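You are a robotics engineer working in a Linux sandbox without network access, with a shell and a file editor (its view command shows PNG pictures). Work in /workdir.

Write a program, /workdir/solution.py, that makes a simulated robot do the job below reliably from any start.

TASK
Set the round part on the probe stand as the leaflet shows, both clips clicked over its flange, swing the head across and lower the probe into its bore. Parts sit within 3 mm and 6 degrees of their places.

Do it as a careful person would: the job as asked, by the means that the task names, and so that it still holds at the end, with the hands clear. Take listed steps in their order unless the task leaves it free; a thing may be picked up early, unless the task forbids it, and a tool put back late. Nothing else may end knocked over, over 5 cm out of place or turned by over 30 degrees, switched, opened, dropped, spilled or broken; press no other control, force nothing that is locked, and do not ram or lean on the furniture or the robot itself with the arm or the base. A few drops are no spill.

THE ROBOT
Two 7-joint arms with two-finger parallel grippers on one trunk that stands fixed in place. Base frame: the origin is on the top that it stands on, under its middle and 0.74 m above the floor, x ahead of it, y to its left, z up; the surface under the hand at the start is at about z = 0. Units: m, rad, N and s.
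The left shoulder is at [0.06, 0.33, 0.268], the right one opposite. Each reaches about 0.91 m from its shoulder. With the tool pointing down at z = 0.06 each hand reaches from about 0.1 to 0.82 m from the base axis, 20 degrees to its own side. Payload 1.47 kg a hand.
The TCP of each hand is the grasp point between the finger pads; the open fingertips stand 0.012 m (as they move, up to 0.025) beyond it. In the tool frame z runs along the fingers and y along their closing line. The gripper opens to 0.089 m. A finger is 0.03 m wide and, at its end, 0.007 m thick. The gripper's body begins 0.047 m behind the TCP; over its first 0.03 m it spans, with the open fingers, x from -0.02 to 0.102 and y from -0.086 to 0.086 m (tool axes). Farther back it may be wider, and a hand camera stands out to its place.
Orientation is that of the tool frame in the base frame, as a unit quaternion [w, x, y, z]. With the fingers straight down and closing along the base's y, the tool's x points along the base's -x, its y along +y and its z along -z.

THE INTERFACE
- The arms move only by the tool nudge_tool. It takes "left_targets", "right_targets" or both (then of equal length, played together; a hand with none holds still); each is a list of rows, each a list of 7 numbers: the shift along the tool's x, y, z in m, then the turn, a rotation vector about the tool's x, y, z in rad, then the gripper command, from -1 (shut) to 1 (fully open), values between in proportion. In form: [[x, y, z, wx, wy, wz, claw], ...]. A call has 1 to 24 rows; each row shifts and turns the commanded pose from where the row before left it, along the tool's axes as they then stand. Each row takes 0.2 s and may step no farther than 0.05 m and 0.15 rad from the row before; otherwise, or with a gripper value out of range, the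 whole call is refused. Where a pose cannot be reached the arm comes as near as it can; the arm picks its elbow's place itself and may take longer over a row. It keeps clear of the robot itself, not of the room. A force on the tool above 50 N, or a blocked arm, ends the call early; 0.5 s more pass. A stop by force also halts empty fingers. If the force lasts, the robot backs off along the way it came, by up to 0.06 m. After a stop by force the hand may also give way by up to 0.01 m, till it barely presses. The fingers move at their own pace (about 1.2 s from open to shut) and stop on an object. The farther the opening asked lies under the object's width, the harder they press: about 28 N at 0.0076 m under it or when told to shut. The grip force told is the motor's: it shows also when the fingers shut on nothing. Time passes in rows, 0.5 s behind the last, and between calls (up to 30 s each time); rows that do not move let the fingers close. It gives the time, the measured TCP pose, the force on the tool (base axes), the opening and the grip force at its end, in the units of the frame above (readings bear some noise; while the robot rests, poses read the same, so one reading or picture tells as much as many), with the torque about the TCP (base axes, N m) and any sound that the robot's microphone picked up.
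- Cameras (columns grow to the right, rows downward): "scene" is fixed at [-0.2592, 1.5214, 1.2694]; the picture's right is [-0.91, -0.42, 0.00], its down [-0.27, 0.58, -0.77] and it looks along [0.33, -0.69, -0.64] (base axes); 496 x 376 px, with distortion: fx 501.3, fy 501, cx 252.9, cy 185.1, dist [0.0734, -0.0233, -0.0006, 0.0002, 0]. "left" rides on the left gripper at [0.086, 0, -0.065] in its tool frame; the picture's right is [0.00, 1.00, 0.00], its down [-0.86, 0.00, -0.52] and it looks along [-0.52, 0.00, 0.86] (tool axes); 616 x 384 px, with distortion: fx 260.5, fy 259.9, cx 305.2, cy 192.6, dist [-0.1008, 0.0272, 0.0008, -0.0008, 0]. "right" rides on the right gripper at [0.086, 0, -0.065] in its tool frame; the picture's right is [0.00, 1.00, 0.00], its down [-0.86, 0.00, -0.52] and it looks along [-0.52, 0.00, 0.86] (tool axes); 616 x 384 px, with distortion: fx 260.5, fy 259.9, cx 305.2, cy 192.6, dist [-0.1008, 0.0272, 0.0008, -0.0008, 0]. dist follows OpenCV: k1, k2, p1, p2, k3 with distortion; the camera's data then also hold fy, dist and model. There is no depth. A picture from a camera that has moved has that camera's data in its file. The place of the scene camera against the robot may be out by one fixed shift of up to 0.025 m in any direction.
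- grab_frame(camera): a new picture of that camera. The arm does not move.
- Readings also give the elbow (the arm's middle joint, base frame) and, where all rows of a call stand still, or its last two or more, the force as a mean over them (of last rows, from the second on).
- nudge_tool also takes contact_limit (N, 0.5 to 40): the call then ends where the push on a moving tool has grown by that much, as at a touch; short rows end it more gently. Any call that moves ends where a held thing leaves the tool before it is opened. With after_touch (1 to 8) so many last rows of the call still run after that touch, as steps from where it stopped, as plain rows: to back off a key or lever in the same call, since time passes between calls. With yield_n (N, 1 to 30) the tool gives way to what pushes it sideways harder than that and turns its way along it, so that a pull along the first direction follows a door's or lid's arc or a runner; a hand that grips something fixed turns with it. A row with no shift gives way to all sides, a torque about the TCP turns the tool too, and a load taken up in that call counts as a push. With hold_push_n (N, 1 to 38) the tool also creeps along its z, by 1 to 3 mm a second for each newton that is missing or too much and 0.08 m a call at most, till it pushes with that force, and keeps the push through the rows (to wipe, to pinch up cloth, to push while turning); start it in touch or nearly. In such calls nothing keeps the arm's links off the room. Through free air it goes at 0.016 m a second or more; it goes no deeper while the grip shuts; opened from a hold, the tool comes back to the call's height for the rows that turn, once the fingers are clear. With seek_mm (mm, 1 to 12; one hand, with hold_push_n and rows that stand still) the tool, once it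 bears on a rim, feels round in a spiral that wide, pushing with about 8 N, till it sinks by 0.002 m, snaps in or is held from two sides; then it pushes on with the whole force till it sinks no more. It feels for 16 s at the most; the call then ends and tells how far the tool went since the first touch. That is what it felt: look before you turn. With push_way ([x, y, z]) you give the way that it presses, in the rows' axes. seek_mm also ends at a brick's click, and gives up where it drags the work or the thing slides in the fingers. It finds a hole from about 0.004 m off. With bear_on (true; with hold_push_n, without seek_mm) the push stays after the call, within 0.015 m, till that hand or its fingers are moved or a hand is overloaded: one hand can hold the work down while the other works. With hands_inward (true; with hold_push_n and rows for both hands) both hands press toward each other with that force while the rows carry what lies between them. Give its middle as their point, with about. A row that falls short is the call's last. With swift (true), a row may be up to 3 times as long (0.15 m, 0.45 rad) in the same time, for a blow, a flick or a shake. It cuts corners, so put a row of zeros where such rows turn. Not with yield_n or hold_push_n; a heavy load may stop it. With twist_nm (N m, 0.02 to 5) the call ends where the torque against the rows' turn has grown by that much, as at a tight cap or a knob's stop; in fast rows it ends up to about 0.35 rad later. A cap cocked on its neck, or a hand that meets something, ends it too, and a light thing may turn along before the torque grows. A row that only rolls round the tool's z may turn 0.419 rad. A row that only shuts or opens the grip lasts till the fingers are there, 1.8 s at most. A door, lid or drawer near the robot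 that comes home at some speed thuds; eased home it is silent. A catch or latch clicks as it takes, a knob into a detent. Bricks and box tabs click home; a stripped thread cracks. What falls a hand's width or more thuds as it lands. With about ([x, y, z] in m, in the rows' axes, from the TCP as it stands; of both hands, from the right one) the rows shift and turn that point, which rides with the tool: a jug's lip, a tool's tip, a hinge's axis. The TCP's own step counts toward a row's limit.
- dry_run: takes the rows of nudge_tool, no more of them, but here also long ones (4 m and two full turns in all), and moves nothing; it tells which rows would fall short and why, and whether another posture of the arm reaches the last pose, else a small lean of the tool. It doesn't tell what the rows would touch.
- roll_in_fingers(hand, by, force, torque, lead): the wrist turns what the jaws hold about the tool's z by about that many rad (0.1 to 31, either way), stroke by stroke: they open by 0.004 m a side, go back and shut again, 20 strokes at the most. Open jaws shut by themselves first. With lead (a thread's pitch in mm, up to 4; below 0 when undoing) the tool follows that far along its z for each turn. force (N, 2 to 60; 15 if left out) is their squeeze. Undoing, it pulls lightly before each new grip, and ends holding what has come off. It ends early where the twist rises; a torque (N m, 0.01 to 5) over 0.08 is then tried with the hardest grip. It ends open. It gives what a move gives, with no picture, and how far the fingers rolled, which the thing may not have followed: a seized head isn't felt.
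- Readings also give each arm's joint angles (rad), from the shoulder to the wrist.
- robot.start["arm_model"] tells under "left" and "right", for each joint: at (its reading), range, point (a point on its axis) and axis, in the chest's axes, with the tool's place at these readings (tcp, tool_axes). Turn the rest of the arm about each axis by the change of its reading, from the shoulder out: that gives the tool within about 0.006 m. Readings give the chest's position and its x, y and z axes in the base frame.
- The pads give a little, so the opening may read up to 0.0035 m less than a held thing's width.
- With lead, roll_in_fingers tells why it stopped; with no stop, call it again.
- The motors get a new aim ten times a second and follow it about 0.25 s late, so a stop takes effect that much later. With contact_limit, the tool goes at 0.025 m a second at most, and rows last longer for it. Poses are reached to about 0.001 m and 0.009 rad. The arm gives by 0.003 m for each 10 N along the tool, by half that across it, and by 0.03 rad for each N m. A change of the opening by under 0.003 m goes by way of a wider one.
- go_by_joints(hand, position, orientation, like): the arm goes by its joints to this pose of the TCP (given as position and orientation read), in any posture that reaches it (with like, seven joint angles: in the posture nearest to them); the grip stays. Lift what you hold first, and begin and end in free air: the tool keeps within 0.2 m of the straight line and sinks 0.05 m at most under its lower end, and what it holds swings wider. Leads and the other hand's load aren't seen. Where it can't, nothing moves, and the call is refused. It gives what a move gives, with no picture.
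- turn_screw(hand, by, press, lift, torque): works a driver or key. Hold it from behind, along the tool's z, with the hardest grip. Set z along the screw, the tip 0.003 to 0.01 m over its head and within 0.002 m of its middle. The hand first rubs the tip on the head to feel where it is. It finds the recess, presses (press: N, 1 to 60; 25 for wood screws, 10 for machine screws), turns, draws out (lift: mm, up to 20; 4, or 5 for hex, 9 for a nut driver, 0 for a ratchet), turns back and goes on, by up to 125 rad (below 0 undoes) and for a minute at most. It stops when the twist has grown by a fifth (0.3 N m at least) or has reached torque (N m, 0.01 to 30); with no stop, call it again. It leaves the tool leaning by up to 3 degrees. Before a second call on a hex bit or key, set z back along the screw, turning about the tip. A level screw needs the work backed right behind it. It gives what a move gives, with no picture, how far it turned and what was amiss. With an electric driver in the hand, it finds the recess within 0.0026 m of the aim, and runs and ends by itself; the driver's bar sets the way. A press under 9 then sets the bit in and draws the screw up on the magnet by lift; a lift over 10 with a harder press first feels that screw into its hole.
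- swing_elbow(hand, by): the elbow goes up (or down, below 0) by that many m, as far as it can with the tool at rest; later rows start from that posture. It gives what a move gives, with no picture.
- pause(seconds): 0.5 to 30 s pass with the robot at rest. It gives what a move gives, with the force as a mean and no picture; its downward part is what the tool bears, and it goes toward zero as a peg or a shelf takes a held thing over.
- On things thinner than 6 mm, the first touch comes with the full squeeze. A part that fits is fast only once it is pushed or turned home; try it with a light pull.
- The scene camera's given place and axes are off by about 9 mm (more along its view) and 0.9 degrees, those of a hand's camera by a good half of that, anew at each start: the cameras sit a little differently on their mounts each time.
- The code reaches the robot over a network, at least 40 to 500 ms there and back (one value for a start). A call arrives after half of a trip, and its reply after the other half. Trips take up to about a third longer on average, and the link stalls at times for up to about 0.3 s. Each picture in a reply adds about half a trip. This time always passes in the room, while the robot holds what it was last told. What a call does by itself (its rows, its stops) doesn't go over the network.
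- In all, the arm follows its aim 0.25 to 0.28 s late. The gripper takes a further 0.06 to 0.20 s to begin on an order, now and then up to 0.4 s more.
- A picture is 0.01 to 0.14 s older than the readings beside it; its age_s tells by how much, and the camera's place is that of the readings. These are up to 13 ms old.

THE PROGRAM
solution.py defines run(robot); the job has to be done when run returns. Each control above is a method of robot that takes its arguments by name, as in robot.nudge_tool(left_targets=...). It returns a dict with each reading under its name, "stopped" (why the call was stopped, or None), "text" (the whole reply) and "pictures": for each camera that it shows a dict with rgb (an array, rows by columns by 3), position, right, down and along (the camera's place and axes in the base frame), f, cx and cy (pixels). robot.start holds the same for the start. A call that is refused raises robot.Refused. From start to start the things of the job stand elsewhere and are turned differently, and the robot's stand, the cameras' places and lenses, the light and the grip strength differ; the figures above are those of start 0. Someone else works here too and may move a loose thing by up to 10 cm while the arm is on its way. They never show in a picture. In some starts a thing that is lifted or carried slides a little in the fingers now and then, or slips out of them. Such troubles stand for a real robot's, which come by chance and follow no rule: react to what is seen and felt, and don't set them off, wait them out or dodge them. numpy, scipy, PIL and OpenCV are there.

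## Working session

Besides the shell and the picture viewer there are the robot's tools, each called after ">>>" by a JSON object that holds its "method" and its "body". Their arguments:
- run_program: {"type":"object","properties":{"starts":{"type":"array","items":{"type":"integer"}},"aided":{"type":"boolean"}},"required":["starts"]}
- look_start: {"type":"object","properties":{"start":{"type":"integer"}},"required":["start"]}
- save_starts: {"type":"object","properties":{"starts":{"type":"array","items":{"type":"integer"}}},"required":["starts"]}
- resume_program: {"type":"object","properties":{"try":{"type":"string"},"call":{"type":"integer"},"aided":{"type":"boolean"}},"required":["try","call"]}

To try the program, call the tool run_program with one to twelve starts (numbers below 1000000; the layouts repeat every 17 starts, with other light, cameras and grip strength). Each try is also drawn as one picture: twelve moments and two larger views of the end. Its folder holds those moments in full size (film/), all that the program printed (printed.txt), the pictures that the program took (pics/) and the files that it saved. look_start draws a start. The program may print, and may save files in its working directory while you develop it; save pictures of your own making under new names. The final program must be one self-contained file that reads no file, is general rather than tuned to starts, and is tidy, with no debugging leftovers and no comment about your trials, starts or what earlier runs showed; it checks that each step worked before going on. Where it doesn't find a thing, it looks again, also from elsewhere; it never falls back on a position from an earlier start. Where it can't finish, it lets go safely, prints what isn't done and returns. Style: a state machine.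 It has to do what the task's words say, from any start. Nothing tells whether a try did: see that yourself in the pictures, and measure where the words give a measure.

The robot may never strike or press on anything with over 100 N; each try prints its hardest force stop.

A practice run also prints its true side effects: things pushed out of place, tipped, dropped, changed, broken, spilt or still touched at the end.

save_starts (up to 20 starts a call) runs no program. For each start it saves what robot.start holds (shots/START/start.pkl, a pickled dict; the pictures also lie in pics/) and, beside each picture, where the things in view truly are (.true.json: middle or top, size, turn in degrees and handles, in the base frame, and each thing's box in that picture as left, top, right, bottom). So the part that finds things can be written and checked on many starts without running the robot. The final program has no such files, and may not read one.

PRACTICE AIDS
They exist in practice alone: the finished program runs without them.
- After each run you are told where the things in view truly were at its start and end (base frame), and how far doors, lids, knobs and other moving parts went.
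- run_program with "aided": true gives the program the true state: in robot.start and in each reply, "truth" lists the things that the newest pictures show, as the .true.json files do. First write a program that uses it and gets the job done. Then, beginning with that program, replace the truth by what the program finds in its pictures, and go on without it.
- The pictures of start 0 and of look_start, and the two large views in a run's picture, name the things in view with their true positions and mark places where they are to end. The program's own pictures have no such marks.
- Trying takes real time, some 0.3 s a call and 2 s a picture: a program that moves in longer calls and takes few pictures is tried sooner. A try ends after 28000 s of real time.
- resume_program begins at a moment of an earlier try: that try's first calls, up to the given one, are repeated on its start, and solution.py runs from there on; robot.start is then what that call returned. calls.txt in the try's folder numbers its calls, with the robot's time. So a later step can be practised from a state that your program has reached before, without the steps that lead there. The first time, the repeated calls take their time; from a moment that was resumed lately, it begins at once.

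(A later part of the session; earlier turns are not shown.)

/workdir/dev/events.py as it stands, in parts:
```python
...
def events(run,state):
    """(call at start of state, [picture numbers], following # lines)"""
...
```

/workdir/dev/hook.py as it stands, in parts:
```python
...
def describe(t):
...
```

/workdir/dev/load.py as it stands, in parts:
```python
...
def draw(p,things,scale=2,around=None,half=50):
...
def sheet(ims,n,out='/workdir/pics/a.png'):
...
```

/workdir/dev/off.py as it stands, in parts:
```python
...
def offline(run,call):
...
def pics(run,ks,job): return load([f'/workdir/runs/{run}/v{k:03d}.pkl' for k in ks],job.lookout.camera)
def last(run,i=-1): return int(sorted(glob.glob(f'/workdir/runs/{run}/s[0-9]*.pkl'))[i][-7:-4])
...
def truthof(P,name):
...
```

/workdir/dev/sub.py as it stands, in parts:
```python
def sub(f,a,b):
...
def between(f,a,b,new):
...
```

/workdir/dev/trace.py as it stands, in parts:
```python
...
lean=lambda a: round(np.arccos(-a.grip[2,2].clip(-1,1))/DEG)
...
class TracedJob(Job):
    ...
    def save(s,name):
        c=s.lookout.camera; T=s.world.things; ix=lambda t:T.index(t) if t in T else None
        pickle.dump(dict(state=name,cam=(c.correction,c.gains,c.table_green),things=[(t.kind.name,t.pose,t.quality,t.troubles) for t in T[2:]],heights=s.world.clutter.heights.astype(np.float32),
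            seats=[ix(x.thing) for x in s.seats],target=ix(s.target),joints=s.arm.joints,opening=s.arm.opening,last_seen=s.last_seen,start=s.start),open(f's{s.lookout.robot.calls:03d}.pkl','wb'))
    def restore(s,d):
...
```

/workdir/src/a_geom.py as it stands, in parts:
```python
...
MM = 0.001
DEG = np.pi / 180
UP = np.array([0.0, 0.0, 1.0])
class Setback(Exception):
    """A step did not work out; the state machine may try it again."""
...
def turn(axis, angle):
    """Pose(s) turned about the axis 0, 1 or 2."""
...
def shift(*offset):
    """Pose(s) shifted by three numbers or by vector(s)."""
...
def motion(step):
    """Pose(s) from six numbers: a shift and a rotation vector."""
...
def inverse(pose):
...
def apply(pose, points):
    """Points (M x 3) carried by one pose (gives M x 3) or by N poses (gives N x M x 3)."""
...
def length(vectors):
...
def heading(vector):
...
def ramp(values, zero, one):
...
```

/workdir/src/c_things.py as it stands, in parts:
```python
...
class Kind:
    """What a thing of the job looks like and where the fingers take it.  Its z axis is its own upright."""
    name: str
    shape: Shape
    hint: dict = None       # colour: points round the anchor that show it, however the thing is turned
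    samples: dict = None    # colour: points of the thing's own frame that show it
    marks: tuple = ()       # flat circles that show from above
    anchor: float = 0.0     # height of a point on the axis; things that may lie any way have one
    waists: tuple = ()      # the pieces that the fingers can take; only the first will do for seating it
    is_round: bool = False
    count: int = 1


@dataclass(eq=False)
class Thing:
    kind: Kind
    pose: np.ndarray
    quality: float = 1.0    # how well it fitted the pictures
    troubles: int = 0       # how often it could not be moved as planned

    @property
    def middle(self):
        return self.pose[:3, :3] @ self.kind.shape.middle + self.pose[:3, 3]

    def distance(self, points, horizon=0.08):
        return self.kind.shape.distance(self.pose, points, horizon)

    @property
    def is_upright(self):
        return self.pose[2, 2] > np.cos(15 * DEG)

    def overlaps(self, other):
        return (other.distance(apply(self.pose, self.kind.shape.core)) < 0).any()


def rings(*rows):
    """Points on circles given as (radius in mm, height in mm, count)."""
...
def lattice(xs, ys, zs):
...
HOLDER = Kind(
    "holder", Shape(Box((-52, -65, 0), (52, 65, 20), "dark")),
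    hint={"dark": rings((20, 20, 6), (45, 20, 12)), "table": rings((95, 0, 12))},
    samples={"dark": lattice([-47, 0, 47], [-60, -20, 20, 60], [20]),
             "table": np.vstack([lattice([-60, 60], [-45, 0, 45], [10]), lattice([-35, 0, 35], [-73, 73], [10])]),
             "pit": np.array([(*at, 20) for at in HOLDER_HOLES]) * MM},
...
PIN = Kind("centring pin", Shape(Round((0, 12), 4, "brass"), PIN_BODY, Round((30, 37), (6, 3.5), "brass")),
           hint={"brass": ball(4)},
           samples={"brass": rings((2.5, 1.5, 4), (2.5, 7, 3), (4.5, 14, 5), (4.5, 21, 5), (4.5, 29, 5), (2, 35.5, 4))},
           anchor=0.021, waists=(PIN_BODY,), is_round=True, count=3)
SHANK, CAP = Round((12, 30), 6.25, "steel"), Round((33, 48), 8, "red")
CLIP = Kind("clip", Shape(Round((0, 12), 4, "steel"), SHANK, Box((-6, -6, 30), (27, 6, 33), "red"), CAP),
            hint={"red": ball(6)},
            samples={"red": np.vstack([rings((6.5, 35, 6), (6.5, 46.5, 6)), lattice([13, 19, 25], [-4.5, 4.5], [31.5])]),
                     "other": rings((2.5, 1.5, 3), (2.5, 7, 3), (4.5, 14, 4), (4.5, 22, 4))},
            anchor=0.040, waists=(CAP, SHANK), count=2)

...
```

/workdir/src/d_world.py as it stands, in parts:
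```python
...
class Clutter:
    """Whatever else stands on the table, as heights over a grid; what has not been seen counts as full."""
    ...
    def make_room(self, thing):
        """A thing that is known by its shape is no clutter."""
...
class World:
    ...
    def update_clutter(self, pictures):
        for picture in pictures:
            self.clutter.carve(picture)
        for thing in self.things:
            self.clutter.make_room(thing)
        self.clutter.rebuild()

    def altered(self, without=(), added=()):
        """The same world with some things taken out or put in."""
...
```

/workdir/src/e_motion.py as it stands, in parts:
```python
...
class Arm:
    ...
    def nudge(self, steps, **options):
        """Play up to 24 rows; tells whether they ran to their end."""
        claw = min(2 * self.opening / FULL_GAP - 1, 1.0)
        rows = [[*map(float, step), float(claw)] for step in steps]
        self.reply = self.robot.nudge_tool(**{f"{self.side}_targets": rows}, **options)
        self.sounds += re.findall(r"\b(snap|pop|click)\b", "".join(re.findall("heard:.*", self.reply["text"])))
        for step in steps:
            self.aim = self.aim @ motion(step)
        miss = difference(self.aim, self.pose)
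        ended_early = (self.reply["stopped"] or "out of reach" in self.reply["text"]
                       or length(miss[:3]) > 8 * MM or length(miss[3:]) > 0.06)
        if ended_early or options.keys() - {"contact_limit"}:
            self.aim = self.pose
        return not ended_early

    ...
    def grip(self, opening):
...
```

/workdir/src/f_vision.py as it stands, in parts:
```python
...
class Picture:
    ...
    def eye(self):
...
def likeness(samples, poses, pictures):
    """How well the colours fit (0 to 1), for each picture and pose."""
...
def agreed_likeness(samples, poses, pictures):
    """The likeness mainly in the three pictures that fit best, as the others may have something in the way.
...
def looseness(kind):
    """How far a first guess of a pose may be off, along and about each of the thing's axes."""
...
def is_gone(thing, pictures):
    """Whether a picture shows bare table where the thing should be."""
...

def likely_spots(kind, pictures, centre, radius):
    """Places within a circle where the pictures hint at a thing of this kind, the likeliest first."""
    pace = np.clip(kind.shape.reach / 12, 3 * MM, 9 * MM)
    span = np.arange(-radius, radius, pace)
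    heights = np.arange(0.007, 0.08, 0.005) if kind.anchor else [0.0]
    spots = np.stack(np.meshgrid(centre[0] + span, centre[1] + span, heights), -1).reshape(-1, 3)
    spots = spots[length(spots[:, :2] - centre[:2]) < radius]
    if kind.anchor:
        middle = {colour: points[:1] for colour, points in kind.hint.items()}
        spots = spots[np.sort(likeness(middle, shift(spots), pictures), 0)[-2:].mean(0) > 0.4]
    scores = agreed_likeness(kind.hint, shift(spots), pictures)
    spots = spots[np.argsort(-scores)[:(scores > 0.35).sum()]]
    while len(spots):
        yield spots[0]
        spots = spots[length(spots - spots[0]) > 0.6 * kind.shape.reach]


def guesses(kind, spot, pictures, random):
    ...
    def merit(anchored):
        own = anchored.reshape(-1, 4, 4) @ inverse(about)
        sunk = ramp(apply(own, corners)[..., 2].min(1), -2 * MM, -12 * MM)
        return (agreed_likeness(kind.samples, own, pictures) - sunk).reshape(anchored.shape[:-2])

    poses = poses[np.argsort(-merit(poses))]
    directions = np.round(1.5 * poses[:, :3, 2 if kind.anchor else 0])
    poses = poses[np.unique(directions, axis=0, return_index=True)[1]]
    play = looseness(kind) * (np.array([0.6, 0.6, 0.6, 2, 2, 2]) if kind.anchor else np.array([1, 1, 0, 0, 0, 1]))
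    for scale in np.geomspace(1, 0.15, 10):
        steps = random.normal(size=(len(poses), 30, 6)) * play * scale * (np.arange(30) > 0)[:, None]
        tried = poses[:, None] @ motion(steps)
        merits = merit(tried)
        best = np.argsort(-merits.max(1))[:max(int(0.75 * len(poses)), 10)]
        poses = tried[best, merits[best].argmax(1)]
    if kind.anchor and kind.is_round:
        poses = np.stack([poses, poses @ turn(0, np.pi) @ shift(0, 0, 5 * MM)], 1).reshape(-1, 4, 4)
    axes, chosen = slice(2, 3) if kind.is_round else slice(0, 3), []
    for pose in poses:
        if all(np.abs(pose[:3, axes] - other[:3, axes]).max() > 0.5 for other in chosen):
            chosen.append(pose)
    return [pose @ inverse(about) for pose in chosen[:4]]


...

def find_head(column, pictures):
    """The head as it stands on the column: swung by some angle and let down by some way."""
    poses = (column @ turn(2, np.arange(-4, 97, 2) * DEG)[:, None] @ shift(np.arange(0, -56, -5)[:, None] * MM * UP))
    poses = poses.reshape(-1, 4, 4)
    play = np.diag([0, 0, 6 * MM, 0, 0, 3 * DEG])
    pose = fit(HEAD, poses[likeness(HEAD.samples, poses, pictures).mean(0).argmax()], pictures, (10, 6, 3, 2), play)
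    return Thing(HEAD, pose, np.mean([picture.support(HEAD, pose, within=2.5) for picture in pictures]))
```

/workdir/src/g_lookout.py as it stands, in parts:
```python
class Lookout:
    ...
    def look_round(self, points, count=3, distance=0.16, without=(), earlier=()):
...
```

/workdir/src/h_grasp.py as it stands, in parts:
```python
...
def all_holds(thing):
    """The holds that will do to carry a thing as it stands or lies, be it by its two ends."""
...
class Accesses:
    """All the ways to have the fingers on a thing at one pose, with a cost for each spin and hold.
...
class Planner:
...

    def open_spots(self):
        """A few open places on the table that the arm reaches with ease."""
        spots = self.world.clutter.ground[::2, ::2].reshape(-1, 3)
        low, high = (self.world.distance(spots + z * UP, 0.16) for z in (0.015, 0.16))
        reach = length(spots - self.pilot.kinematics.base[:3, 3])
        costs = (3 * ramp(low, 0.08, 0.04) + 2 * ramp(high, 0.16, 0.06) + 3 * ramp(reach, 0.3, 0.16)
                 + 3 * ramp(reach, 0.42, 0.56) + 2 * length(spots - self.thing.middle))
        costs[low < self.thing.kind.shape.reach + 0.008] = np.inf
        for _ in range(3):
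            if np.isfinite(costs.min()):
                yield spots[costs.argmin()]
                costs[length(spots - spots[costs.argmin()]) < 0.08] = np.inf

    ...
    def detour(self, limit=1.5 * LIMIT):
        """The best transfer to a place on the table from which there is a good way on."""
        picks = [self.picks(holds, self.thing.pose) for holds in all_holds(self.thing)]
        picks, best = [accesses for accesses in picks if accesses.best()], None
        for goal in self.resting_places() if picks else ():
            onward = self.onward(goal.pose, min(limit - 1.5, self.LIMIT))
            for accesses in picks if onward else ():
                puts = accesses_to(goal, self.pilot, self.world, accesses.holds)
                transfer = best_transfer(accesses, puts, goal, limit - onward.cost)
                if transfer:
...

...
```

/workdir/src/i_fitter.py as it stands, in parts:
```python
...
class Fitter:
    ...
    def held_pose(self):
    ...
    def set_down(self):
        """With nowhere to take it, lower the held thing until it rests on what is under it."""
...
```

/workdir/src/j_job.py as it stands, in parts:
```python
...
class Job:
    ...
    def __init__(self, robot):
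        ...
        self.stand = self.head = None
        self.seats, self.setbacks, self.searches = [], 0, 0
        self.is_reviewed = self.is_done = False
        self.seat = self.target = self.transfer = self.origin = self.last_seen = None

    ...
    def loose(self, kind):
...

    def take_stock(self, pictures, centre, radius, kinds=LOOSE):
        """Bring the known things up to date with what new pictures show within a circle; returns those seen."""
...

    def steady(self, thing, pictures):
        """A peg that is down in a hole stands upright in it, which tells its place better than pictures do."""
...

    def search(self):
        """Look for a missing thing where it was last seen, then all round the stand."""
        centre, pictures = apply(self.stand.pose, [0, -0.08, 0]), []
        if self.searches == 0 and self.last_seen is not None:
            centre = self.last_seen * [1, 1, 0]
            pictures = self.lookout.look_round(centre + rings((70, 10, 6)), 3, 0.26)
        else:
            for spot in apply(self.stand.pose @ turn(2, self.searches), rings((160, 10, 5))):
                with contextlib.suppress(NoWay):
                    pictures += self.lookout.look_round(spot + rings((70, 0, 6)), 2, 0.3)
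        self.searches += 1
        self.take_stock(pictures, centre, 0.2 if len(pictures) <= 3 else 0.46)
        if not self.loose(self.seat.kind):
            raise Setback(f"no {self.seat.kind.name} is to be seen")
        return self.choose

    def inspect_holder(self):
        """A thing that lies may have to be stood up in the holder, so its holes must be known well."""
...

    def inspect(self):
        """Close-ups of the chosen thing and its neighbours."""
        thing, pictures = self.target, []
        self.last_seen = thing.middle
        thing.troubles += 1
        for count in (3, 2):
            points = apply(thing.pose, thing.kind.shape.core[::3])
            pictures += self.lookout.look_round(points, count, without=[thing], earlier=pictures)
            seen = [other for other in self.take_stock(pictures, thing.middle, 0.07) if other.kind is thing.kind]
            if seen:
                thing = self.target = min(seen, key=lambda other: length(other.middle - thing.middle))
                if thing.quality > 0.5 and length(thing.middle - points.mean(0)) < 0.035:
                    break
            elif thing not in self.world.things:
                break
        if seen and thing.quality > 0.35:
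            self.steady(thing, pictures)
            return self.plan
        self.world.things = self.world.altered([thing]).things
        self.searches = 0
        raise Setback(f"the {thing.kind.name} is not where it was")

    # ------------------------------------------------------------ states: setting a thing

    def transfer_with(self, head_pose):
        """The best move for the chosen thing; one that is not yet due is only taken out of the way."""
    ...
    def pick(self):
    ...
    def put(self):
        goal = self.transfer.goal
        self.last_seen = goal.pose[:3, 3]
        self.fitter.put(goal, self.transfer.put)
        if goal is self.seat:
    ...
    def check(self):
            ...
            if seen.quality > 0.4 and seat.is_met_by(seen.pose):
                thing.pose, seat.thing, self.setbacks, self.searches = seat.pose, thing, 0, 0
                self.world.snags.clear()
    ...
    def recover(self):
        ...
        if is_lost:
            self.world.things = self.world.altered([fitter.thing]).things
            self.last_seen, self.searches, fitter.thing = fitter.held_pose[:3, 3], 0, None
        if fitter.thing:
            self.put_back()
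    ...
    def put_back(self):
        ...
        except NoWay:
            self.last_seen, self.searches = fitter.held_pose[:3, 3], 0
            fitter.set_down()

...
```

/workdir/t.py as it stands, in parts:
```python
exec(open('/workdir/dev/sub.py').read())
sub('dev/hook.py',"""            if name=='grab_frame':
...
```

```bash
cd /workdir; cp -r src /tmp/src_034; cat dev/sub.py; python - <<'E'
exec(open('/workdir/dev/sub.py').read())
# --- kinds: how good a fit must be to be believed
sub('c_things.py','''    count: int = 1

''','''    count: int = 1
    sure: float = 0.5       # look-alikes do not fit the pictures as well as this

''')
sub('c_things.py','anchor=0.040, waists=(CAP, SHANK), count=2)','anchor=0.040, waists=(CAP, SHANK), count=2, sure=0.38)')
sub('c_things.py','''    def overlaps(self, other):''','''    @property
    def is_sure(self):
        return self.quality > self.kind.sure

    def overlaps(self, other):''')
sub('d_world.py','''        for thing in self.things:
            self.clutter.make_room(thing)''','''        for thing in self.things:
            if thing.is_sure:
                self.clutter.make_room(thing)''')
# --- vision
between('f_vision.py','def likely_spots','def find_head','''def attitudes(kind, anyhow):
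    """Poses over the origin that cover how a thing may lie: a peg's anchor at any height, anything else flat.

    A flat thing that has fallen may also lean, and may have come to rest on the holder or the stand.
    """
    if kind.anchor:
        return shift(np.arange(0.007, 0.08, 0.005)[:, None] * UP)
    if not anyhow:
        return np.eye(4)[None]
    poses = np.array([turn(2, way) @ turn(1, lean * DEG) for lean, count in ((0, 1), (16, 6), (33, 10), (55, 14), (90, 16))
                      for way in np.arange(count) * 2 * np.pi / count]) @ shift(-kind.shape.middle)
    floors = apply(poses, kind.shape.vertices)[..., 2].min(1)
    return np.concatenate([shift((level - floors)[:, None] * UP) @ poses for level in (0, 0.01, 0.02, 0.036, 0.05)])


def likely_poses(kind, pictures, centre, radius, anyhow):
    """Rough poses within a circle at which the pictures hint at a thing of this kind, the likeliest first."""
    pace = 6 * MM if anyhow else np.clip(kind.shape.reach / 12, 3 * MM, 9 * MM)
    spots = lattice(*[np.arange(-radius, radius, pace) / MM] * 2, [0])
    spots, poses, scores = spots[length(spots) < radius] + centre * [1, 1, 0], [], []
    colour, points = next(iter(kind.hint.items()))
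    for attitude in attitudes(kind, anyhow):
        rough = likeness({colour: apply(attitude, points[::4] if anyhow else points[:1])}, shift(spots), pictures)
        poses.append(shift(spots[(np.sort(rough, 0)[-2:].mean(0) > 0.4) | (not kind.anchor and not anyhow)]) @ attitude)
        scores.append(agreed_likeness(kind.hint, poses[-1], pictures))
    poses, scores = np.concatenate(poses), np.concatenate(scores)
    poses = poses[np.argsort(-scores)[:(scores > 0.35).sum()]]
    while len(poses):
        yield poses[0]
        poses = poses[length(poses[:, :3, 3] - poses[0, :3, 3]) > 0.6 * kind.shape.reach]


def guesses(kind, rough, pictures, anyhow):
    """A few different poses near a rough one whose colours fit well."""
    random, is_free = np.random.default_rng(0), bool(kind.anchor) or anyhow
    count = 4000 if kind.anchor else 40 if kind.is_round else 6000
    poses = shift(random.normal(size=(count, 3)) * 0.09 * kind.shape.reach * [1, 1, is_free]) @ rough
    if kind.anchor:
        poses[:, :3, :3] = Rotation.random(count, random).as_matrix()
    else:
        poses = poses @ turn(2, random.uniform(-np.pi, np.pi, count))
    about = shift(0, 0, kind.anchor)
    corners = kind.shape.vertices[::4]

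    def merit(anchored):
        own = anchored.reshape(-1, 4, 4) @ inverse(about)
        sunk = ramp(apply(own, corners)[..., 2].min(1), -2 * MM, -12 * MM)
        return (agreed_likeness(kind.samples, own, pictures) - sunk).reshape(anchored.shape[:-2])

    poses = poses[np.argsort(-merit(poses))]
    directions = np.round(1.5 * poses[:, :3, 2 if kind.anchor else 0])
    poses = poses[np.unique(directions, axis=0, return_index=True)[1]]
    play = looseness(kind) * (np.array([0.6, 0.6, 0.6, 2, 2, 2]) if is_free else np.array([1, 1, 0, 0, 0, 1]))
    for scale in np.geomspace(1, 0.15, 10):
        steps = random.normal(size=(len(poses), 30, 6)) * play * scale * (np.arange(30) > 0)[:, None]
        tried = poses[:, None] @ motion(steps)
        merits = merit(tried)
        best = np.argsort(-merits.max(1))[:max(int(0.75 * len(poses)), 10)]
        poses = tried[best, merits[best].argmax(1)]
    if kind.anchor and kind.is_round:
        poses = np.stack([poses, poses @ turn(0, np.pi) @ shift(0, 0, 5 * MM)], 1).reshape(-1, 4, 4)
    axes, chosen = slice(2, 3) if kind.is_round else slice(0, 3), []
    for pose in poses:
        if all(np.abs(pose[:3, axes] - other[:3, axes]).max() > (0.12 if anyhow else 0.5) for other in chosen):
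            chosen.append(pose)
    return [pose @ inverse(about) for pose in chosen[:4]]


def find(kind, pictures, centre, radius, known=(), anyhow=False):
    """The things of a kind within a circle, the one that fits the pictures best first; some poses may be known."""
    roughs = itertools.islice(likely_poses(kind, pictures, centre, radius, anyhow), 2 * kind.count + 3 + 8 * anyhow)
    poses = [*known, *(pose for rough in roughs for pose in guesses(kind, rough, pictures, anyhow))]
    things = []
    for thing in sorted((rated(kind, pose, pictures) for pose in poses), key=lambda t: -t.quality):
        if thing.quality > 0.25 and not any(thing.overlaps(other) for other in things):
            things.append(thing)
    return things


''')
# --- skew grips
sub('h_grasp.py','''    def open_spots(self):''','''    def all_picks(self):
        """All the ways to take the thing up.  A lying pin may be taken askew: it turns as the fingers close."""
        thing = self.thing
        picks = [self.picks(holds, thing.pose) for holds in all_holds(thing)]
        for skew in np.array([20, -20, 35, -35]) * DEG if thing.kind is PIN and not thing.is_upright else ():
            pose = shift(thing.middle) @ turn(2, skew) @ shift(-thing.middle) @ thing.pose
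            picks.append(Accesses(self.pilot, self.world, self.holds, pose, self.play + 0.7 * PIN.shape.reach * abs(skew)))
            picks[-1].costs += 1 + 3 * abs(skew)
        return [accesses for accesses in picks if accesses.best()]

    def open_spots(self):''')
sub('h_grasp.py','''        picks = [self.picks(holds, self.thing.pose) for holds in all_holds(self.thing)]
        picks, best = [accesses for accesses in picks if accesses.best()], None
''','''        picks, best = self.all_picks(), None
''')
sub('e_motion.py','''        self.reply = self.robot.nudge_tool(**{f"{self.side}_targets": rows}, **options)
''','''        try:
            self.reply = self.robot.nudge_tool(**{f"{self.side}_targets": rows}, **options)
        except self.robot.Refused as refusal:
            raise Setback(f"the arm would not move ({refusal})") from None
''')
# --- job
sub('j_job.py','''        self.seats, self.setbacks, self.searches = [], 0, 0
''','''        self.seats, self.setbacks = [], 0
        self.spots = {}         # for each kind, the places where a missing thing is still to be looked for
        self.decoys = []        # things that did not bear a closer look
''')
sub('j_job.py','self.seat = self.target = self.transfer = self.origin = self.last_seen = None','self.seat = self.target = self.transfer = self.origin = None')
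between('j_job.py','    def take_stock','    def steady','''    def sightings(self, kind, pictures, centre, radius):
        """The things of a kind that pictures show within a circle, but for those in their seats and for decoys."""
        known = [thing.pose for thing in self.loose(kind) if length((thing.middle - centre)[:2]) < radius]
        found = find(kind, pictures, centre, radius, known)
        if self.target and kind is self.target.kind and not kind.anchor and not any(thing.is_sure for thing in found):
            found = find(kind, pictures, centre, radius, known + [thing.pose for thing in found], anyhow=True)
        return [thing for thing in found
                if not any(seat.kind is kind and seat.thing and thing.overlaps(seat.thing) for seat in self.seats)
                and (thing.is_sure or all(length(thing.middle - decoy.middle) > 0.03 for decoy in self.decoys))]

    def take_stock(self, pictures, centre, radius, kinds=LOOSE):
        """Bring the known things up to date with what new pictures show within a circle; returns those seen."""
        seen = []
        for kind in kinds:
            count = kind.count - sum(seat.kind is kind and seat.thing is not None for seat in self.seats)
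            found, kept = self.sightings(kind, pictures, centre, radius) if count else [], []
            for old in self.loose(kind):
                self.world.things.remove(old)
                same = [thing for thing in found if length(thing.middle - old.middle) < 0.02]
                if same:
                    same[0].troubles = old.troubles
                elif not is_gone(old, pictures):
                    kept.append(old)
            self.world.things += sorted(found + kept, key=lambda t: -t.quality)[:count]
            seen += found
        self.world.update_clutter(pictures)
        return [thing for thing in seen if thing in self.world.things]

    def lose(self, thing, place):
        """Forget where a thing is; it will be looked for near a place first."""
        self.world.things = self.world.altered([thing]).things
        self.spots[thing.kind] = [place * [1, 1, 0], *self.sweep(place)]

    def sweep(self, place):
        """Spots all over the table, a little different each time, those near a place first."""
        spots = lattice(range(-20, 600, 190), range(-120, 900, 190), [0]) + self.pilot.random.uniform(-0.05, 0.05, 3) * [1, 1, 0]
        return sorted(spots, key=lambda spot: length(spot - place))

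''')
between('j_job.py','    def search(self)','    def inspect_holder','''    def search(self):
        """Look for a missing thing at the next spot where it may be."""
        kind = self.seat.kind
        self.target = self.target if self.target and self.target.kind is kind else Thing(kind, self.seat.pose)
        if not self.spots.get(kind):
            self.spots[kind] = self.sweep(self.stand.middle)
            self.setbacks += 3
            raise Setback(f"no {kind.name} is to be seen")
        spot = self.spots[kind].pop(0)
        with contextlib.suppress(NoWay):
            self.take_stock(self.lookout.look_round(spot + rings((70, 10, 6)), 3, 0.26), spot, 0.17)
        return self.choose

''')
between('j_job.py','    def inspect(self)','    # ------------------------------------------------------------ states: setting','''    def inspect(self):
        """Close-ups of the chosen thing and its neighbours."""
        thing, was_sure, pictures = self.target, self.target.is_sure, []
        thing.troubles += 1
        for count in (3, 2):
            points = apply(thing.pose, thing.kind.shape.core[::3])
            pictures += self.lookout.look_round(points, count, without=[thing], earlier=pictures)
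            seen = [other for other in self.take_stock(pictures, thing.middle, 0.07) if other.kind is thing.kind]
            if seen:
                thing = self.target = min(seen, key=lambda other: length(other.middle - thing.middle) - 0.1 * other.is_sure)
                if thing.quality > thing.kind.sure + 0.12 and length(thing.middle - points.mean(0)) < 0.035:
                    break
            elif thing not in self.world.things:
                break
        if seen and thing.is_sure:
            self.steady(thing, pictures)
            return self.plan
        if was_sure:
            self.lose(thing, thing.middle)
            raise Setback(f"the {thing.kind.name} is not where it was")
        self.world.things = self.world.altered([thing]).things
        self.decoys.append(thing)
        return self.choose

''')
sub('j_job.py','''        self.last_seen = goal.pose[:3, 3]
''','')
sub('j_job.py','''thing.pose, seat.thing, self.setbacks, self.searches = seat.pose, thing, 0, 0''','''thing.pose, seat.thing, self.setbacks = seat.pose, thing, 0''')
sub('j_job.py','''            self.world.things = self.world.altered([fitter.thing]).things
            self.last_seen, self.searches, fitter.thing = fitter.held_pose[:3, 3], 0, None
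''','''            self.lose(fitter.thing, fitter.held_pose[:3, 3])
            fitter.thing = None
''')
sub('j_job.py','''            self.last_seen, self.searches = fitter.held_pose[:3, 3], 0
            fitter.set_down()''','''            self.lose(fitter.thing, fitter.held_pose[:3, 3])
            fitter.set_down()''')
E
sed -i 's/,last_seen=s.last_seen//; s/; s.last_seen=d\[.last_seen.\]//' dev/trace.py; ./mk.sh hook trace; grep -n 'last_seen\|searches\|likely_spots' src/*.py dev/trace.py
```

```text
def sub(f,a,b):
    f='/workdir/'+f; s=open(f).read(); assert s.count(a)==1,(f,a,s.count(a)); open(f,'w').write(s.replace(a,b))
def between(f,a,b,new):
    f='/workdir/'+f; s=open(f).read(); i=s.index(a); j=s.index(b,i); open(f,'w').write(s[:i]+new+s[j:])
2144 solution.py
src/f_vision.py:252:def likely_spots(kind, pictures, centre, radius):
src/f_vision.py:307:    spots = itertools.islice(likely_spots(kind, pictures, centre, radius), 2 * most + 3)
src/j_job.py:18:        self.seats, self.setbacks, self.searches = [], 0, 0
src/j_job.py:20:        self.seat = self.target = self.transfer = self.origin = self.last_seen = None
src/j_job.py:145:        if self.searches == 0 and self.last_seen is not None:
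src/j_job.py:146:            centre = self.last_seen * [1, 1, 0]
src/j_job.py:149:            for spot in apply(self.stand.pose @ turn(2, self.searches), rings((160, 10, 5))):
src/j_job.py:152:        self.searches += 1
src/j_job.py:172:        self.last_seen = thing.middle
src/j_job.py:188:        self.searches = 0
src/j_job.py:238:        self.last_seen = goal.pose[:3, 3]
src/j_job.py:260:                thing.pose, seat.thing, self.setbacks, self.searches = seat.pose, thing, 0, 0
src/j_job.py:339:            self.last_seen, self.searches, fitter.thing = fitter.held_pose[:3, 3], 0, None
src/j_job.py:357:            self.last_seen, self.searches = fitter.held_pose[:3, 3], 0Traceback (most recent call last):
  File "<stdin>", line 3, in <module>
  File "<string>", line 2, in sub
FileNotFoundError: [Errno 2] No such file or directory: '/workdir/c_things.py'
```

```bash
cd /workdir; cat > dev/sub.py <<'E'
def _p(f): return '/workdir/'+(f if '/' in f else 'src/'+f)
def sub(f,a,b):
    f=_p(f); s=open(f).read(); assert s.count(a)==1,(f,a,s.count(a)); open(f,'w').write(s.replace(a,b))
def between(f,a,b,new):
    f=_p(f); s=open(f).read(); i=s.index(a); j=s.index(b,i); open(f,'w').write(s[:i]+new+s[j:])
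E
cat > /tmp/ed.py <<'E'
exec(open('/workdir/dev/sub.py').read())
sub('c_things.py','''    count: int = 1

''','''    count: int = 1
    sure: float = 0.5       # look-alikes do not fit the pictures as well as this

''')
sub('c_things.py','anchor=0.040, waists=(CAP, SHANK), count=2)','anchor=0.040, waists=(CAP, SHANK), count=2, sure=0.38)')
sub('c_things.py','''    def overlaps(self, other):''','''    @property
    def is_sure(self):
        return self.quality > self.kind.sure

    def overlaps(self, other):''')
sub('d_world.py','''        for thing in self.things:
            self.clutter.make_room(thing)''','''        for thing in self.things:
            if thing.is_sure:
                self.clutter.make_room(thing)''')
between('f_vision.py','def likely_spots','    if kind.anchor:\n        poses[:, :3, :3]','''def attitudes(kind, anyhow):
    """Poses over the origin that cover how a thing may lie: a peg's anchor at any height, anything else flat.

    A flat thing that has fallen may also lean, and may have come to rest on the holder or the stand.
    """
    if kind.anchor:
        return shift(np.arange(0.007, 0.08, 0.005)[:, None] * UP)
    if not anyhow:
        return np.eye(4)[None]
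    poses = np.array([turn(2, way) @ turn(1, lean * DEG) for lean, count in ((0, 1), (16, 6), (33, 10), (55, 14), (90, 16))
                      for way in np.arange(count) * 2 * np.pi / count]) @ shift(-kind.shape.middle)
    floors = apply(poses, kind.shape.vertices)[..., 2].min(1)
    return np.concatenate([shift((level - floors)[:, None] * UP) @ poses for level in (0, 0.01, 0.02, 0.036, 0.05)])


def likely_poses(kind, pictures, centre, radius, anyhow):
    """Rough poses within a circle at which the pictures hint at a thing of this kind, the likeliest first."""
    pace = 6 * MM if anyhow else np.clip(kind.shape.reach / 12, 3 * MM, 9 * MM)
    spots = lattice(*[np.arange(-radius, radius, pace) / MM] * 2, [0])
    spots, poses = spots[length(spots) < radius] + centre * [1, 1, 0], []
    colour, points = next(iter(kind.hint.items()))
    for attitude in attitudes(kind, anyhow):
        glimpses = likeness({colour: apply(attitude, points[::7])}, shift(spots), pictures)
        poses.append(shift(spots[np.sort(glimpses, 0)[-2:].mean(0) > 0.35]) @ attitude)
    scores = np.concatenate([agreed_likeness(kind.hint, some, pictures) for some in poses])
    poses = np.concatenate(poses)[np.argsort(-scores)[:(scores > 0.35).sum()]]
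    while len(poses):
        yield poses[0]
        poses = poses[length(poses[:, :3, 3] - poses[0, :3, 3]) > 0.6 * kind.shape.reach]


def guesses(kind, rough, pictures, anyhow):
    """A few different poses near a rough one whose colours fit well."""
    random, is_free = np.random.default_rng(0), bool(kind.anchor) or anyhow
    count = 4000 if kind.anchor else 40 if kind.is_round else 6000
    poses = shift(random.normal(size=(count, 3)) * 0.09 * kind.shape.reach * [1, 1, is_free]) @ rough
''')
sub('f_vision.py','(np.array([0.6, 0.6, 0.6, 2, 2, 2]) if kind.anchor else','(np.array([0.6, 0.6, 0.6, 2, 2, 2]) if is_free else')
sub('f_vision.py','other[:3, axes]).max() > 0.5 for','other[:3, axes]).max() > (0.12 if anyhow else 0.5) for')
between('f_vision.py','def find(','def find_head','''def find(kind, pictures, centre, radius, known=(), anyhow=False):
    """The things of a kind within a circle, the one that fits the pictures best first; some poses may be known."""
    roughs = itertools.islice(likely_poses(kind, pictures, centre, radius, anyhow), 2 * kind.count + 3 + 8 * anyhow)
    poses = [*known, *(pose for rough in roughs for pose in guesses(kind, rough, pictures, anyhow))]
    things = []
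    for thing in sorted((rated(kind, pose, pictures) for pose in poses), key=lambda t: -t.quality):
        if thing.quality > 0.25 and not any(thing.overlaps(other) for other in things):
            things.append(thing)
    return things


''')
sub('h_grasp.py','''    def open_spots(self):''','''    def all_picks(self):
        """All the ways to take the thing up.  A lying pin may be taken askew: it turns as the fingers close."""
        thing = self.thing
        picks = [self.picks(holds, thing.pose) for holds in all_holds(thing)]
        for skew in np.array([20, -20, 35, -35]) * DEG if thing.kind is PIN and not thing.is_upright else ():
            pose = shift(thing.middle) @ turn(2, skew) @ shift(-thing.middle) @ thing.pose
            picks.append(Accesses(self.pilot, self.world, self.holds, pose, self.play + 0.7 * PIN.shape.reach * abs(skew)))
            picks[-1].costs += 1 + 3 * abs(skew)
        return [accesses for accesses in picks if accesses.best()]

    def open_spots(self):''')
sub('h_grasp.py','''        picks = [self.picks(holds, self.thing.pose) for holds in all_holds(self.thing)]
        picks, best = [accesses for accesses in picks if accesses.best()], None
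''','''        picks, best = self.all_picks(), None
''')
sub('e_motion.py','''        self.reply = self.robot.nudge_tool(**{f"{self.side}_targets": rows}, **options)
''','''        try:
            self.reply = self.robot.nudge_tool(**{f"{self.side}_targets": rows}, **options)
        except self.robot.Refused as refusal:
            raise Setback(f"the arm would not move ({refusal})") from None
''')
sub('j_job.py','''        self.seats, self.setbacks, self.searches = [], 0, 0
''','''        self.seats, self.setbacks = [], 0
        self.spots = {}         # for each kind, the places where a missing thing is still to be looked for
        self.decoys = []        # things that did not bear a closer look
''')
sub('j_job.py',' = self.origin = self.last_seen = None',' = self.origin = None')
between('j_job.py','    def take_stock','    def steady','''    def sightings(self, kind, pictures, centre, radius, is_sought):
        """The things of a kind that pictures show within a circle, but for those in their seats and for decoys."""
        known = [thing.pose for thing in self.loose(kind) if length((thing.middle - centre)[:2]) < radius]
        found = find(kind, pictures, centre, radius, known)
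        if is_sought and not kind.anchor and not any(thing.is_sure for thing in found):
            found = find(kind, pictures, centre, radius, [thing.pose for thing in found], anyhow=True)
        return [thing for thing in found
                if not any(seat.kind is kind and seat.thing and thing.overlaps(seat.thing) for seat in self.seats)
                and (thing.is_sure or all(length(thing.middle - decoy.middle) > 0.03 for decoy in self.decoys))]

    def take_stock(self, pictures, centre, radius, kinds=LOOSE, sought=None):
        """Bring the known things up to date with what new pictures show within a circle; returns those seen."""
        seen = []
        for kind in kinds:
            count = kind.count - sum(seat.kind is kind and seat.thing is not None for seat in self.seats)
            found, kept = self.sightings(kind, pictures, centre, radius, kind is sought) if count else [], []
            for old in self.loose(kind):
                self.world.things.remove(old)
                same = [thing for thing in found if length(thing.middle - old.middle) < 0.02]
                if same:
                    same[0].troubles = old.troubles
                elif not is_gone(old, pictures):
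                    kept.append(old)
            self.world.things += sorted(found + kept, key=lambda t: -t.quality)[:count]
            seen += found
        self.world.update_clutter(pictures)
        return [thing for thing in seen if thing in self.world.things]

    def lose(self, thing, place):
        """Forget where a thing is; it will be looked for near a place first."""
        self.world.things = self.world.altered([thing]).things
        self.spots[thing.kind] = [place * [1, 1, 0], *self.sweep(place)]

    def sweep(self, place):
        """Spots all over the table, a little different each time, those near a place first."""
        spots = lattice(range(-20, 600, 190), range(-120, 900, 190), [0]) + self.pilot.random.uniform(-0.05, 0.05, 3) * [1, 1, 0]
        return sorted(spots, key=lambda spot: length(spot - place))

''')
between('j_job.py','    def search(self)','    def inspect_holder','''    def search(self):
        """Look for a missing thing at the next spot where it may be."""
        kind = self.seat.kind
        if not self.spots.get(kind):
            self.spots[kind] = self.sweep(self.stand.middle)
            self.setbacks += 2
            raise Setback(f"no {kind.name} is to be seen")
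        spot = self.spots[kind].pop(0)
        with contextlib.suppress(NoWay):
            self.take_stock(self.lookout.look_round(spot + rings((70, 10, 6)), 3, 0.26), spot, 0.17, sought=kind)
        return self.choose

''')
between('j_job.py','    def inspect(self)','    # ------------------------------------------------------------ states: setting','''    def inspect(self):
        """Close-ups of the chosen thing and its neighbours."""
        thing, kind, was_sure, pictures = self.target, self.target.kind, self.target.is_sure, []
        thing.troubles += 1
        for count in (3, 2):
            points = apply(thing.pose, kind.shape.core[::3])
            pictures += self.lookout.look_round(points, count, without=[thing], earlier=pictures)
            seen = [other for other in self.take_stock(pictures, thing.middle, 0.07, sought=kind) if other.kind is kind]
            if seen:
                thing = self.target = min(seen, key=lambda other: length(other.middle - thing.middle) - 0.1 * other.is_sure)
                if thing.quality > kind.sure + 0.12 and length(thing.middle - points.mean(0)) < 0.035:
                    break
            elif thing not in self.world.things:
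                break
        if seen and thing.is_sure:
            self.steady(thing, pictures)
            return self.plan
        if was_sure:
            self.lose(thing, thing.middle)
            raise Setback(f"the {kind.name} is not where it was")
        self.world.things = self.world.altered([thing]).things
        self.decoys.append(thing)
        return self.choose

''')
sub('j_job.py','''        self.last_seen = goal.pose[:3, 3]
''','')
sub('j_job.py','''self.setbacks, self.searches = seat.pose, thing, 0, 0''','''self.setbacks = seat.pose, thing, 0''')
between('j_job.py','            self.world.things = self.world.altered([fitter.thing]).things\n','        if fitter.thing:','''            self.lose(fitter.thing, fitter.held_pose[:3, 3])
            fitter.thing = None
''')
sub('j_job.py','''            self.last_seen, self.searches = fitter.held_pose[:3, 3], 0
''','''            self.lose(fitter.thing, fitter.held_pose[:3, 3])
''')
E
python /tmp/ed.py && ./mk.sh hook trace; grep -n 'last_seen\|searches\|likely_spots' src/*.py dev/trace.py
cat > dev/survey.py <<'E'
exec(open('/workdir/dev/events.py').read())
for run in sys.argv[1:]:
    e=events(run,'find_stand')[0]; job=offline(run,last(run,0)); P=pics(run,e[1],job); job.world.things[4:]=[]; t0=time.time()
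    job.take_stock(P,apply(job.stand.pose,[0,-0.08,0]),0.36,(HOLDER,*job.LOOSE))
    out=[]
    for t in job.world.things[4:]:
        tr=truthof(P,{'clip':'stage clip','holder':'pin holder'}.get(t.kind.name,t.kind.name))
        out.append(f"{t.kind.name[:4]} {t.quality:.2f} {min([length((t.middle-x['centre'])[:2])*1e3 for x in tr]+[999]):.0f}")
    print(run,round(time.time()-t0),out)
E
export OMP_NUM_THREADS=1; (python dev/survey.py 034_start51 034_start52 034_start53 & python dev/survey.py 034_start54 034_start58 034_start60; wait)
```

```text
2191 solution.py
034_start54 15 ['hold 0.78 0', 'glas 0.72 1', 'cent 0.73 1', 'cent 0.73 0', 'cent 0.69 1', 'roun 0.74 1', 'clip 0.67 0', 'clip 0.62 0']
034_start58 14 ['hold 0.61 0', 'glas 0.52 1', 'cent 0.68 1', 'cent 0.66 1', 'cent 0.61 1', 'roun 0.58 1', 'clip 0.61 1', 'clip 0.56 1']
034_start60 15 ['hold 0.77 0', 'glas 0.80 1', 'cent 0.80 1', 'cent 0.79 0', 'cent 0.79 0', 'roun 0.69 0', 'clip 0.60 1', 'clip 0.56 1']
034_start51 17 ['hold 0.73 1', 'glas 0.78 1', 'cent 0.76 1', 'cent 0.73 1', 'cent 0.73 1', 'roun 0.71 1', 'clip 0.57 2', 'clip 0.45 2']
034_start52 15 ['hold 0.73 0', 'glas 0.82 1', 'cent 0.69 1', 'cent 0.69 0', 'cent 0.64 1', 'roun 0.70 2', 'clip 0.54 1', 'clip 0.38 320']
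034_start53 14 ['hold 0.77 1', 'glas 0.78 0', 'cent 0.76 1', 'cent 0.71 1', 'cent 0.69 1', 'roun 0.69 0', 'clip 0.67 0', 'clip 0.62 0']
```

```bash
cd /workdir; W=160 ./lg 034_start52 | grep '^#' | grep -E 'clip' | head -30; cat > t.py <<'E'
exec(open('/workdir/dev/events.py').read())
run='034_start52'
e=events(run,'find_stand')[0]; job=offline(run,last(run,0)); P=pics(run,e[1],job)
F=find(CLIP,P,apply(job.stand.pose,[0,-0.08,0]),0.36)
for t in F: print(describe(t))
for r in itertools.islice(likely_poses(CLIP,P,apply(job.stand.pose,[0,-0.08,0]),0.36,False),9): print((r[:3,3]*1e3).round())
sheet([draw(p,F[:3],1) for p in P[2:]],3)
E
python t.py
```

```text
# clip q0.55 mid [134.5 111.7 8.2] tilt 89.6 axis 130 x 40/2
# clip q0.49 mid [166.4 79.8 8.4] tilt 84.6 axis 47 x -42/-10
# clip q0.66 mid [134.4 111.8 7.1] tilt 87.8 axis 128 x 38/-3
# clip q0.74 mid [361.3 35.5 6.6] tilt 85.3 axis 134 x 45/-4
# SETBACK the clip has been moved
# clip q0.63 mid [166.7 78.7 6.9] tilt 86.7 axis 49 x -41/-4
# clip q0.68 mid [361.3 36.8 7. ] tilt 88.3 axis -179 x 91/-4
# clip q0.67 mid [227.9 83.9 32. ] tilt 0.0 axis 0 x 77/0
# plan the left clip [264. 369.] 2.1 lean 10 10 width 16.0 lift [ 0. 0. 45.] at [10. 0. 60.4]
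# check the left clip 0.55 [-0.2 -0. 0. 0. 0. -1.7]
# clip q0.65 mid [415. 58. 7.] tilt 87.7 axis 129 x 39/-4
# clip q0.66 mid [228. 83.8 32. ] tilt 0.0 axis 0 x 75/0
# plan the right clip [264. 269.] 1.8 lean 10 10 width 16.0 lift [ 0. 0. 45.] at [ 7. 0. 60.4]
# check the right clip 0.58 [-0.4 -0.4 0. 0. 0. 3.4]
# review the left clip 0.66 [ 0.5 -0.1 0. 0. 0. -1.6]
# review the right clip 0.68 [-0.1 0.3 0. 0. 0. 0. ]
clip q0.54 mid [134.5 111.6   8. ] tilt 89.3 axis 130 x 40/1
clip q0.38 mid [377.7 318.9 113.3] tilt 136.3 axis 67 x 119/31
[168.  98.  12.]
[117. 119.   7.]
[177.  80.   7.]
[180. 104.  27.]
[135. 125.  12.]
[393. 320.  77.]
[399. 356.  77.]
[375. 314.  77.]
[159.  83.   7.]
```

View /workdir/pics/a.png

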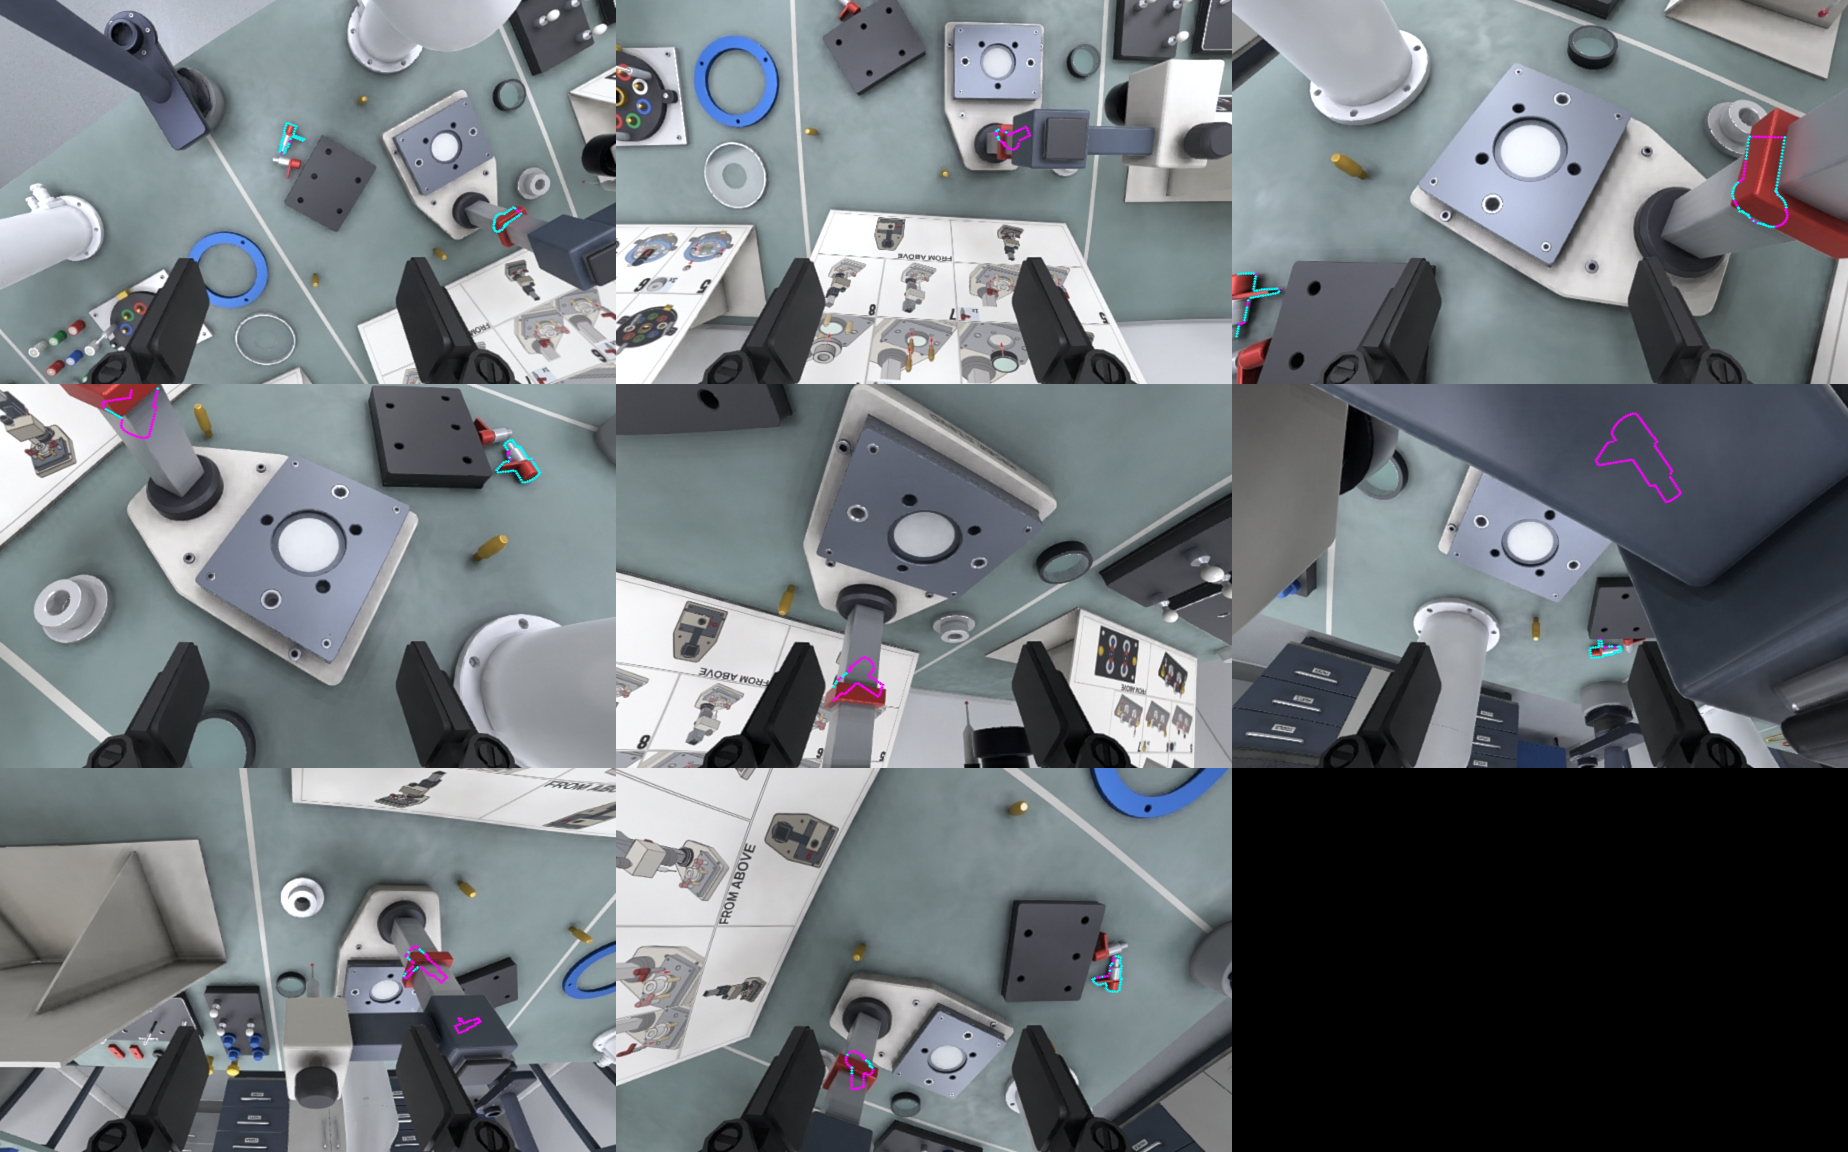

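```bash
cd /workdir; cat > /tmp/ed.py <<'E'
exec(open('/workdir/dev/sub.py').read())
sub('f_vision.py','> 0.6 * kind.shape.reach]','> 0.45 * kind.shape.reach]')
sub('f_vision.py','2 * kind.count + 3 + 8 * anyhow','3 * kind.count + 3 + 8 * anyhow')
sub('f_vision.py','* 0.09 * kind.shape.reach','* (0.13 if kind.anchor else 0.09) * kind.shape.reach')
sub('j_job.py','''        return [thing for thing in found
                if not any(''','''        return [thing for thing in found if thing.middle[2] < Clutter.KIT_HEIGHT
                and not any(''')
E
python /tmp/ed.py; export OMP_NUM_THREADS=1; (python dev/survey.py 034_start51 034_start52 034_start53 029_start39 029_start40 & python dev/survey.py 034_start54 034_start58 034_start60 029_start42 029_start43 029_start44; wait)
cat > t.py <<'E'
exec(open('/workdir/dev/events.py').read())
run='034_start51'
job=offline(run,212); t0=time.time()
tr=job.transfer_with(job.head.pose); print(time.time()-t0)
print(tr.goal.name,tr.goal.pose[:3,3],tr.cost,lean(tr.pick),lean(tr.put),tr.pick.width,tr.pick.opening,inverse(tr.pick.hold)[:3,3],heading(tr.pick.grip[:3,1])/DEG,describe(job.target))
E
ls runs/034_start51/s2[01]*; python t.py
```

```text
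034_start54 21 ['hold 0.78 0', 'glas 0.72 1', 'cent 0.74 0', 'cent 0.73 1', 'cent 0.70 1', 'roun 0.74 1', 'clip 0.68 0', 'clip 0.62 1']
034_start58 19 ['hold 0.61 0', 'glas 0.52 1', 'cent 0.70 1', 'cent 0.64 1', 'cent 0.60 1', 'roun 0.58 1', 'clip 0.61 0', 'clip 0.61 1']
034_start60 23 ['hold 0.77 0', 'glas 0.80 1', 'cent 0.82 1', 'cent 0.79 0', 'cent 0.79 1', 'roun 0.69 0', 'clip 0.60 1', 'clip 0.57 1']
029_start42 23 ['hold 0.74 999', 'glas 0.68 999', 'cent 0.83 999', 'cent 0.67 999', 'cent 0.64 999', 'roun 0.67 999', 'clip 0.63 999', 'clip 0.59 999']
034_start51 24 ['hold 0.73 1', 'glas 0.78 1', 'cent 0.77 1', 'cent 0.76 1', 'cent 0.72 1', 'roun 0.71 1', 'clip 0.57 2', 'clip 0.45 1']
034_start52 20 ['hold 0.73 0', 'glas 0.82 1', 'cent 0.70 1', 'cent 0.70 0', 'cent 0.65 1', 'roun 0.70 2', 'clip 0.55 1', 'clip 0.50 2']
034_start53 22 ['hold 0.77 1', 'glas 0.78 0', 'cent 0.76 1', 'cent 0.71 1', 'cent 0.67 1', 'roun 0.69 0', 'clip 0.67 0', 'clip 0.62 1']
029_start39 19 ['hold 0.67 999', 'glas 0.69 999', 'cent 0.68 999', 'cent 0.65 999', 'cent 0.53 999', 'roun 0.71 999', 'clip 0.53 999', 'clip 0.47 999']
029_start40 21 ['hold 0.75 999', 'glas 0.79 999', 'cent 0.90 999', 'cent 0.70 999', 'cent 0.65 999', 'roun 0.68 999', 'clip 0.64 999', 'clip 0.45 999']
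runs/034_start51/s212.pkl
runs/034_start51/s219.pkl
6.887944221496582
the table [0.366 0.199 0.006] 10.73928292449504 28 28 0.037 0.045 [0.012 0.018 0.021] -59.26307229277644 centring pin q0.80 mid [159.5 370.2   6. ] tilt 90.0 axis 121 x 31/-18Traceback (most recent call last):
  File "/workdir/dev/survey.py", line 3, in <module>
    e=events(run,'find_stand')[0]; job=offline(run,last(run,0)); P=pics(run,e[1],job); job.world.things[4:]=[]; t0=time.time()
      ~~~~~~^^^^^^^^^^^^^^^^^^
  File "<string>", line 5, in events
FileNotFoundError: [Errno 2] No such file or directory: '/workdir/runs/029_start43/log.txt'
```

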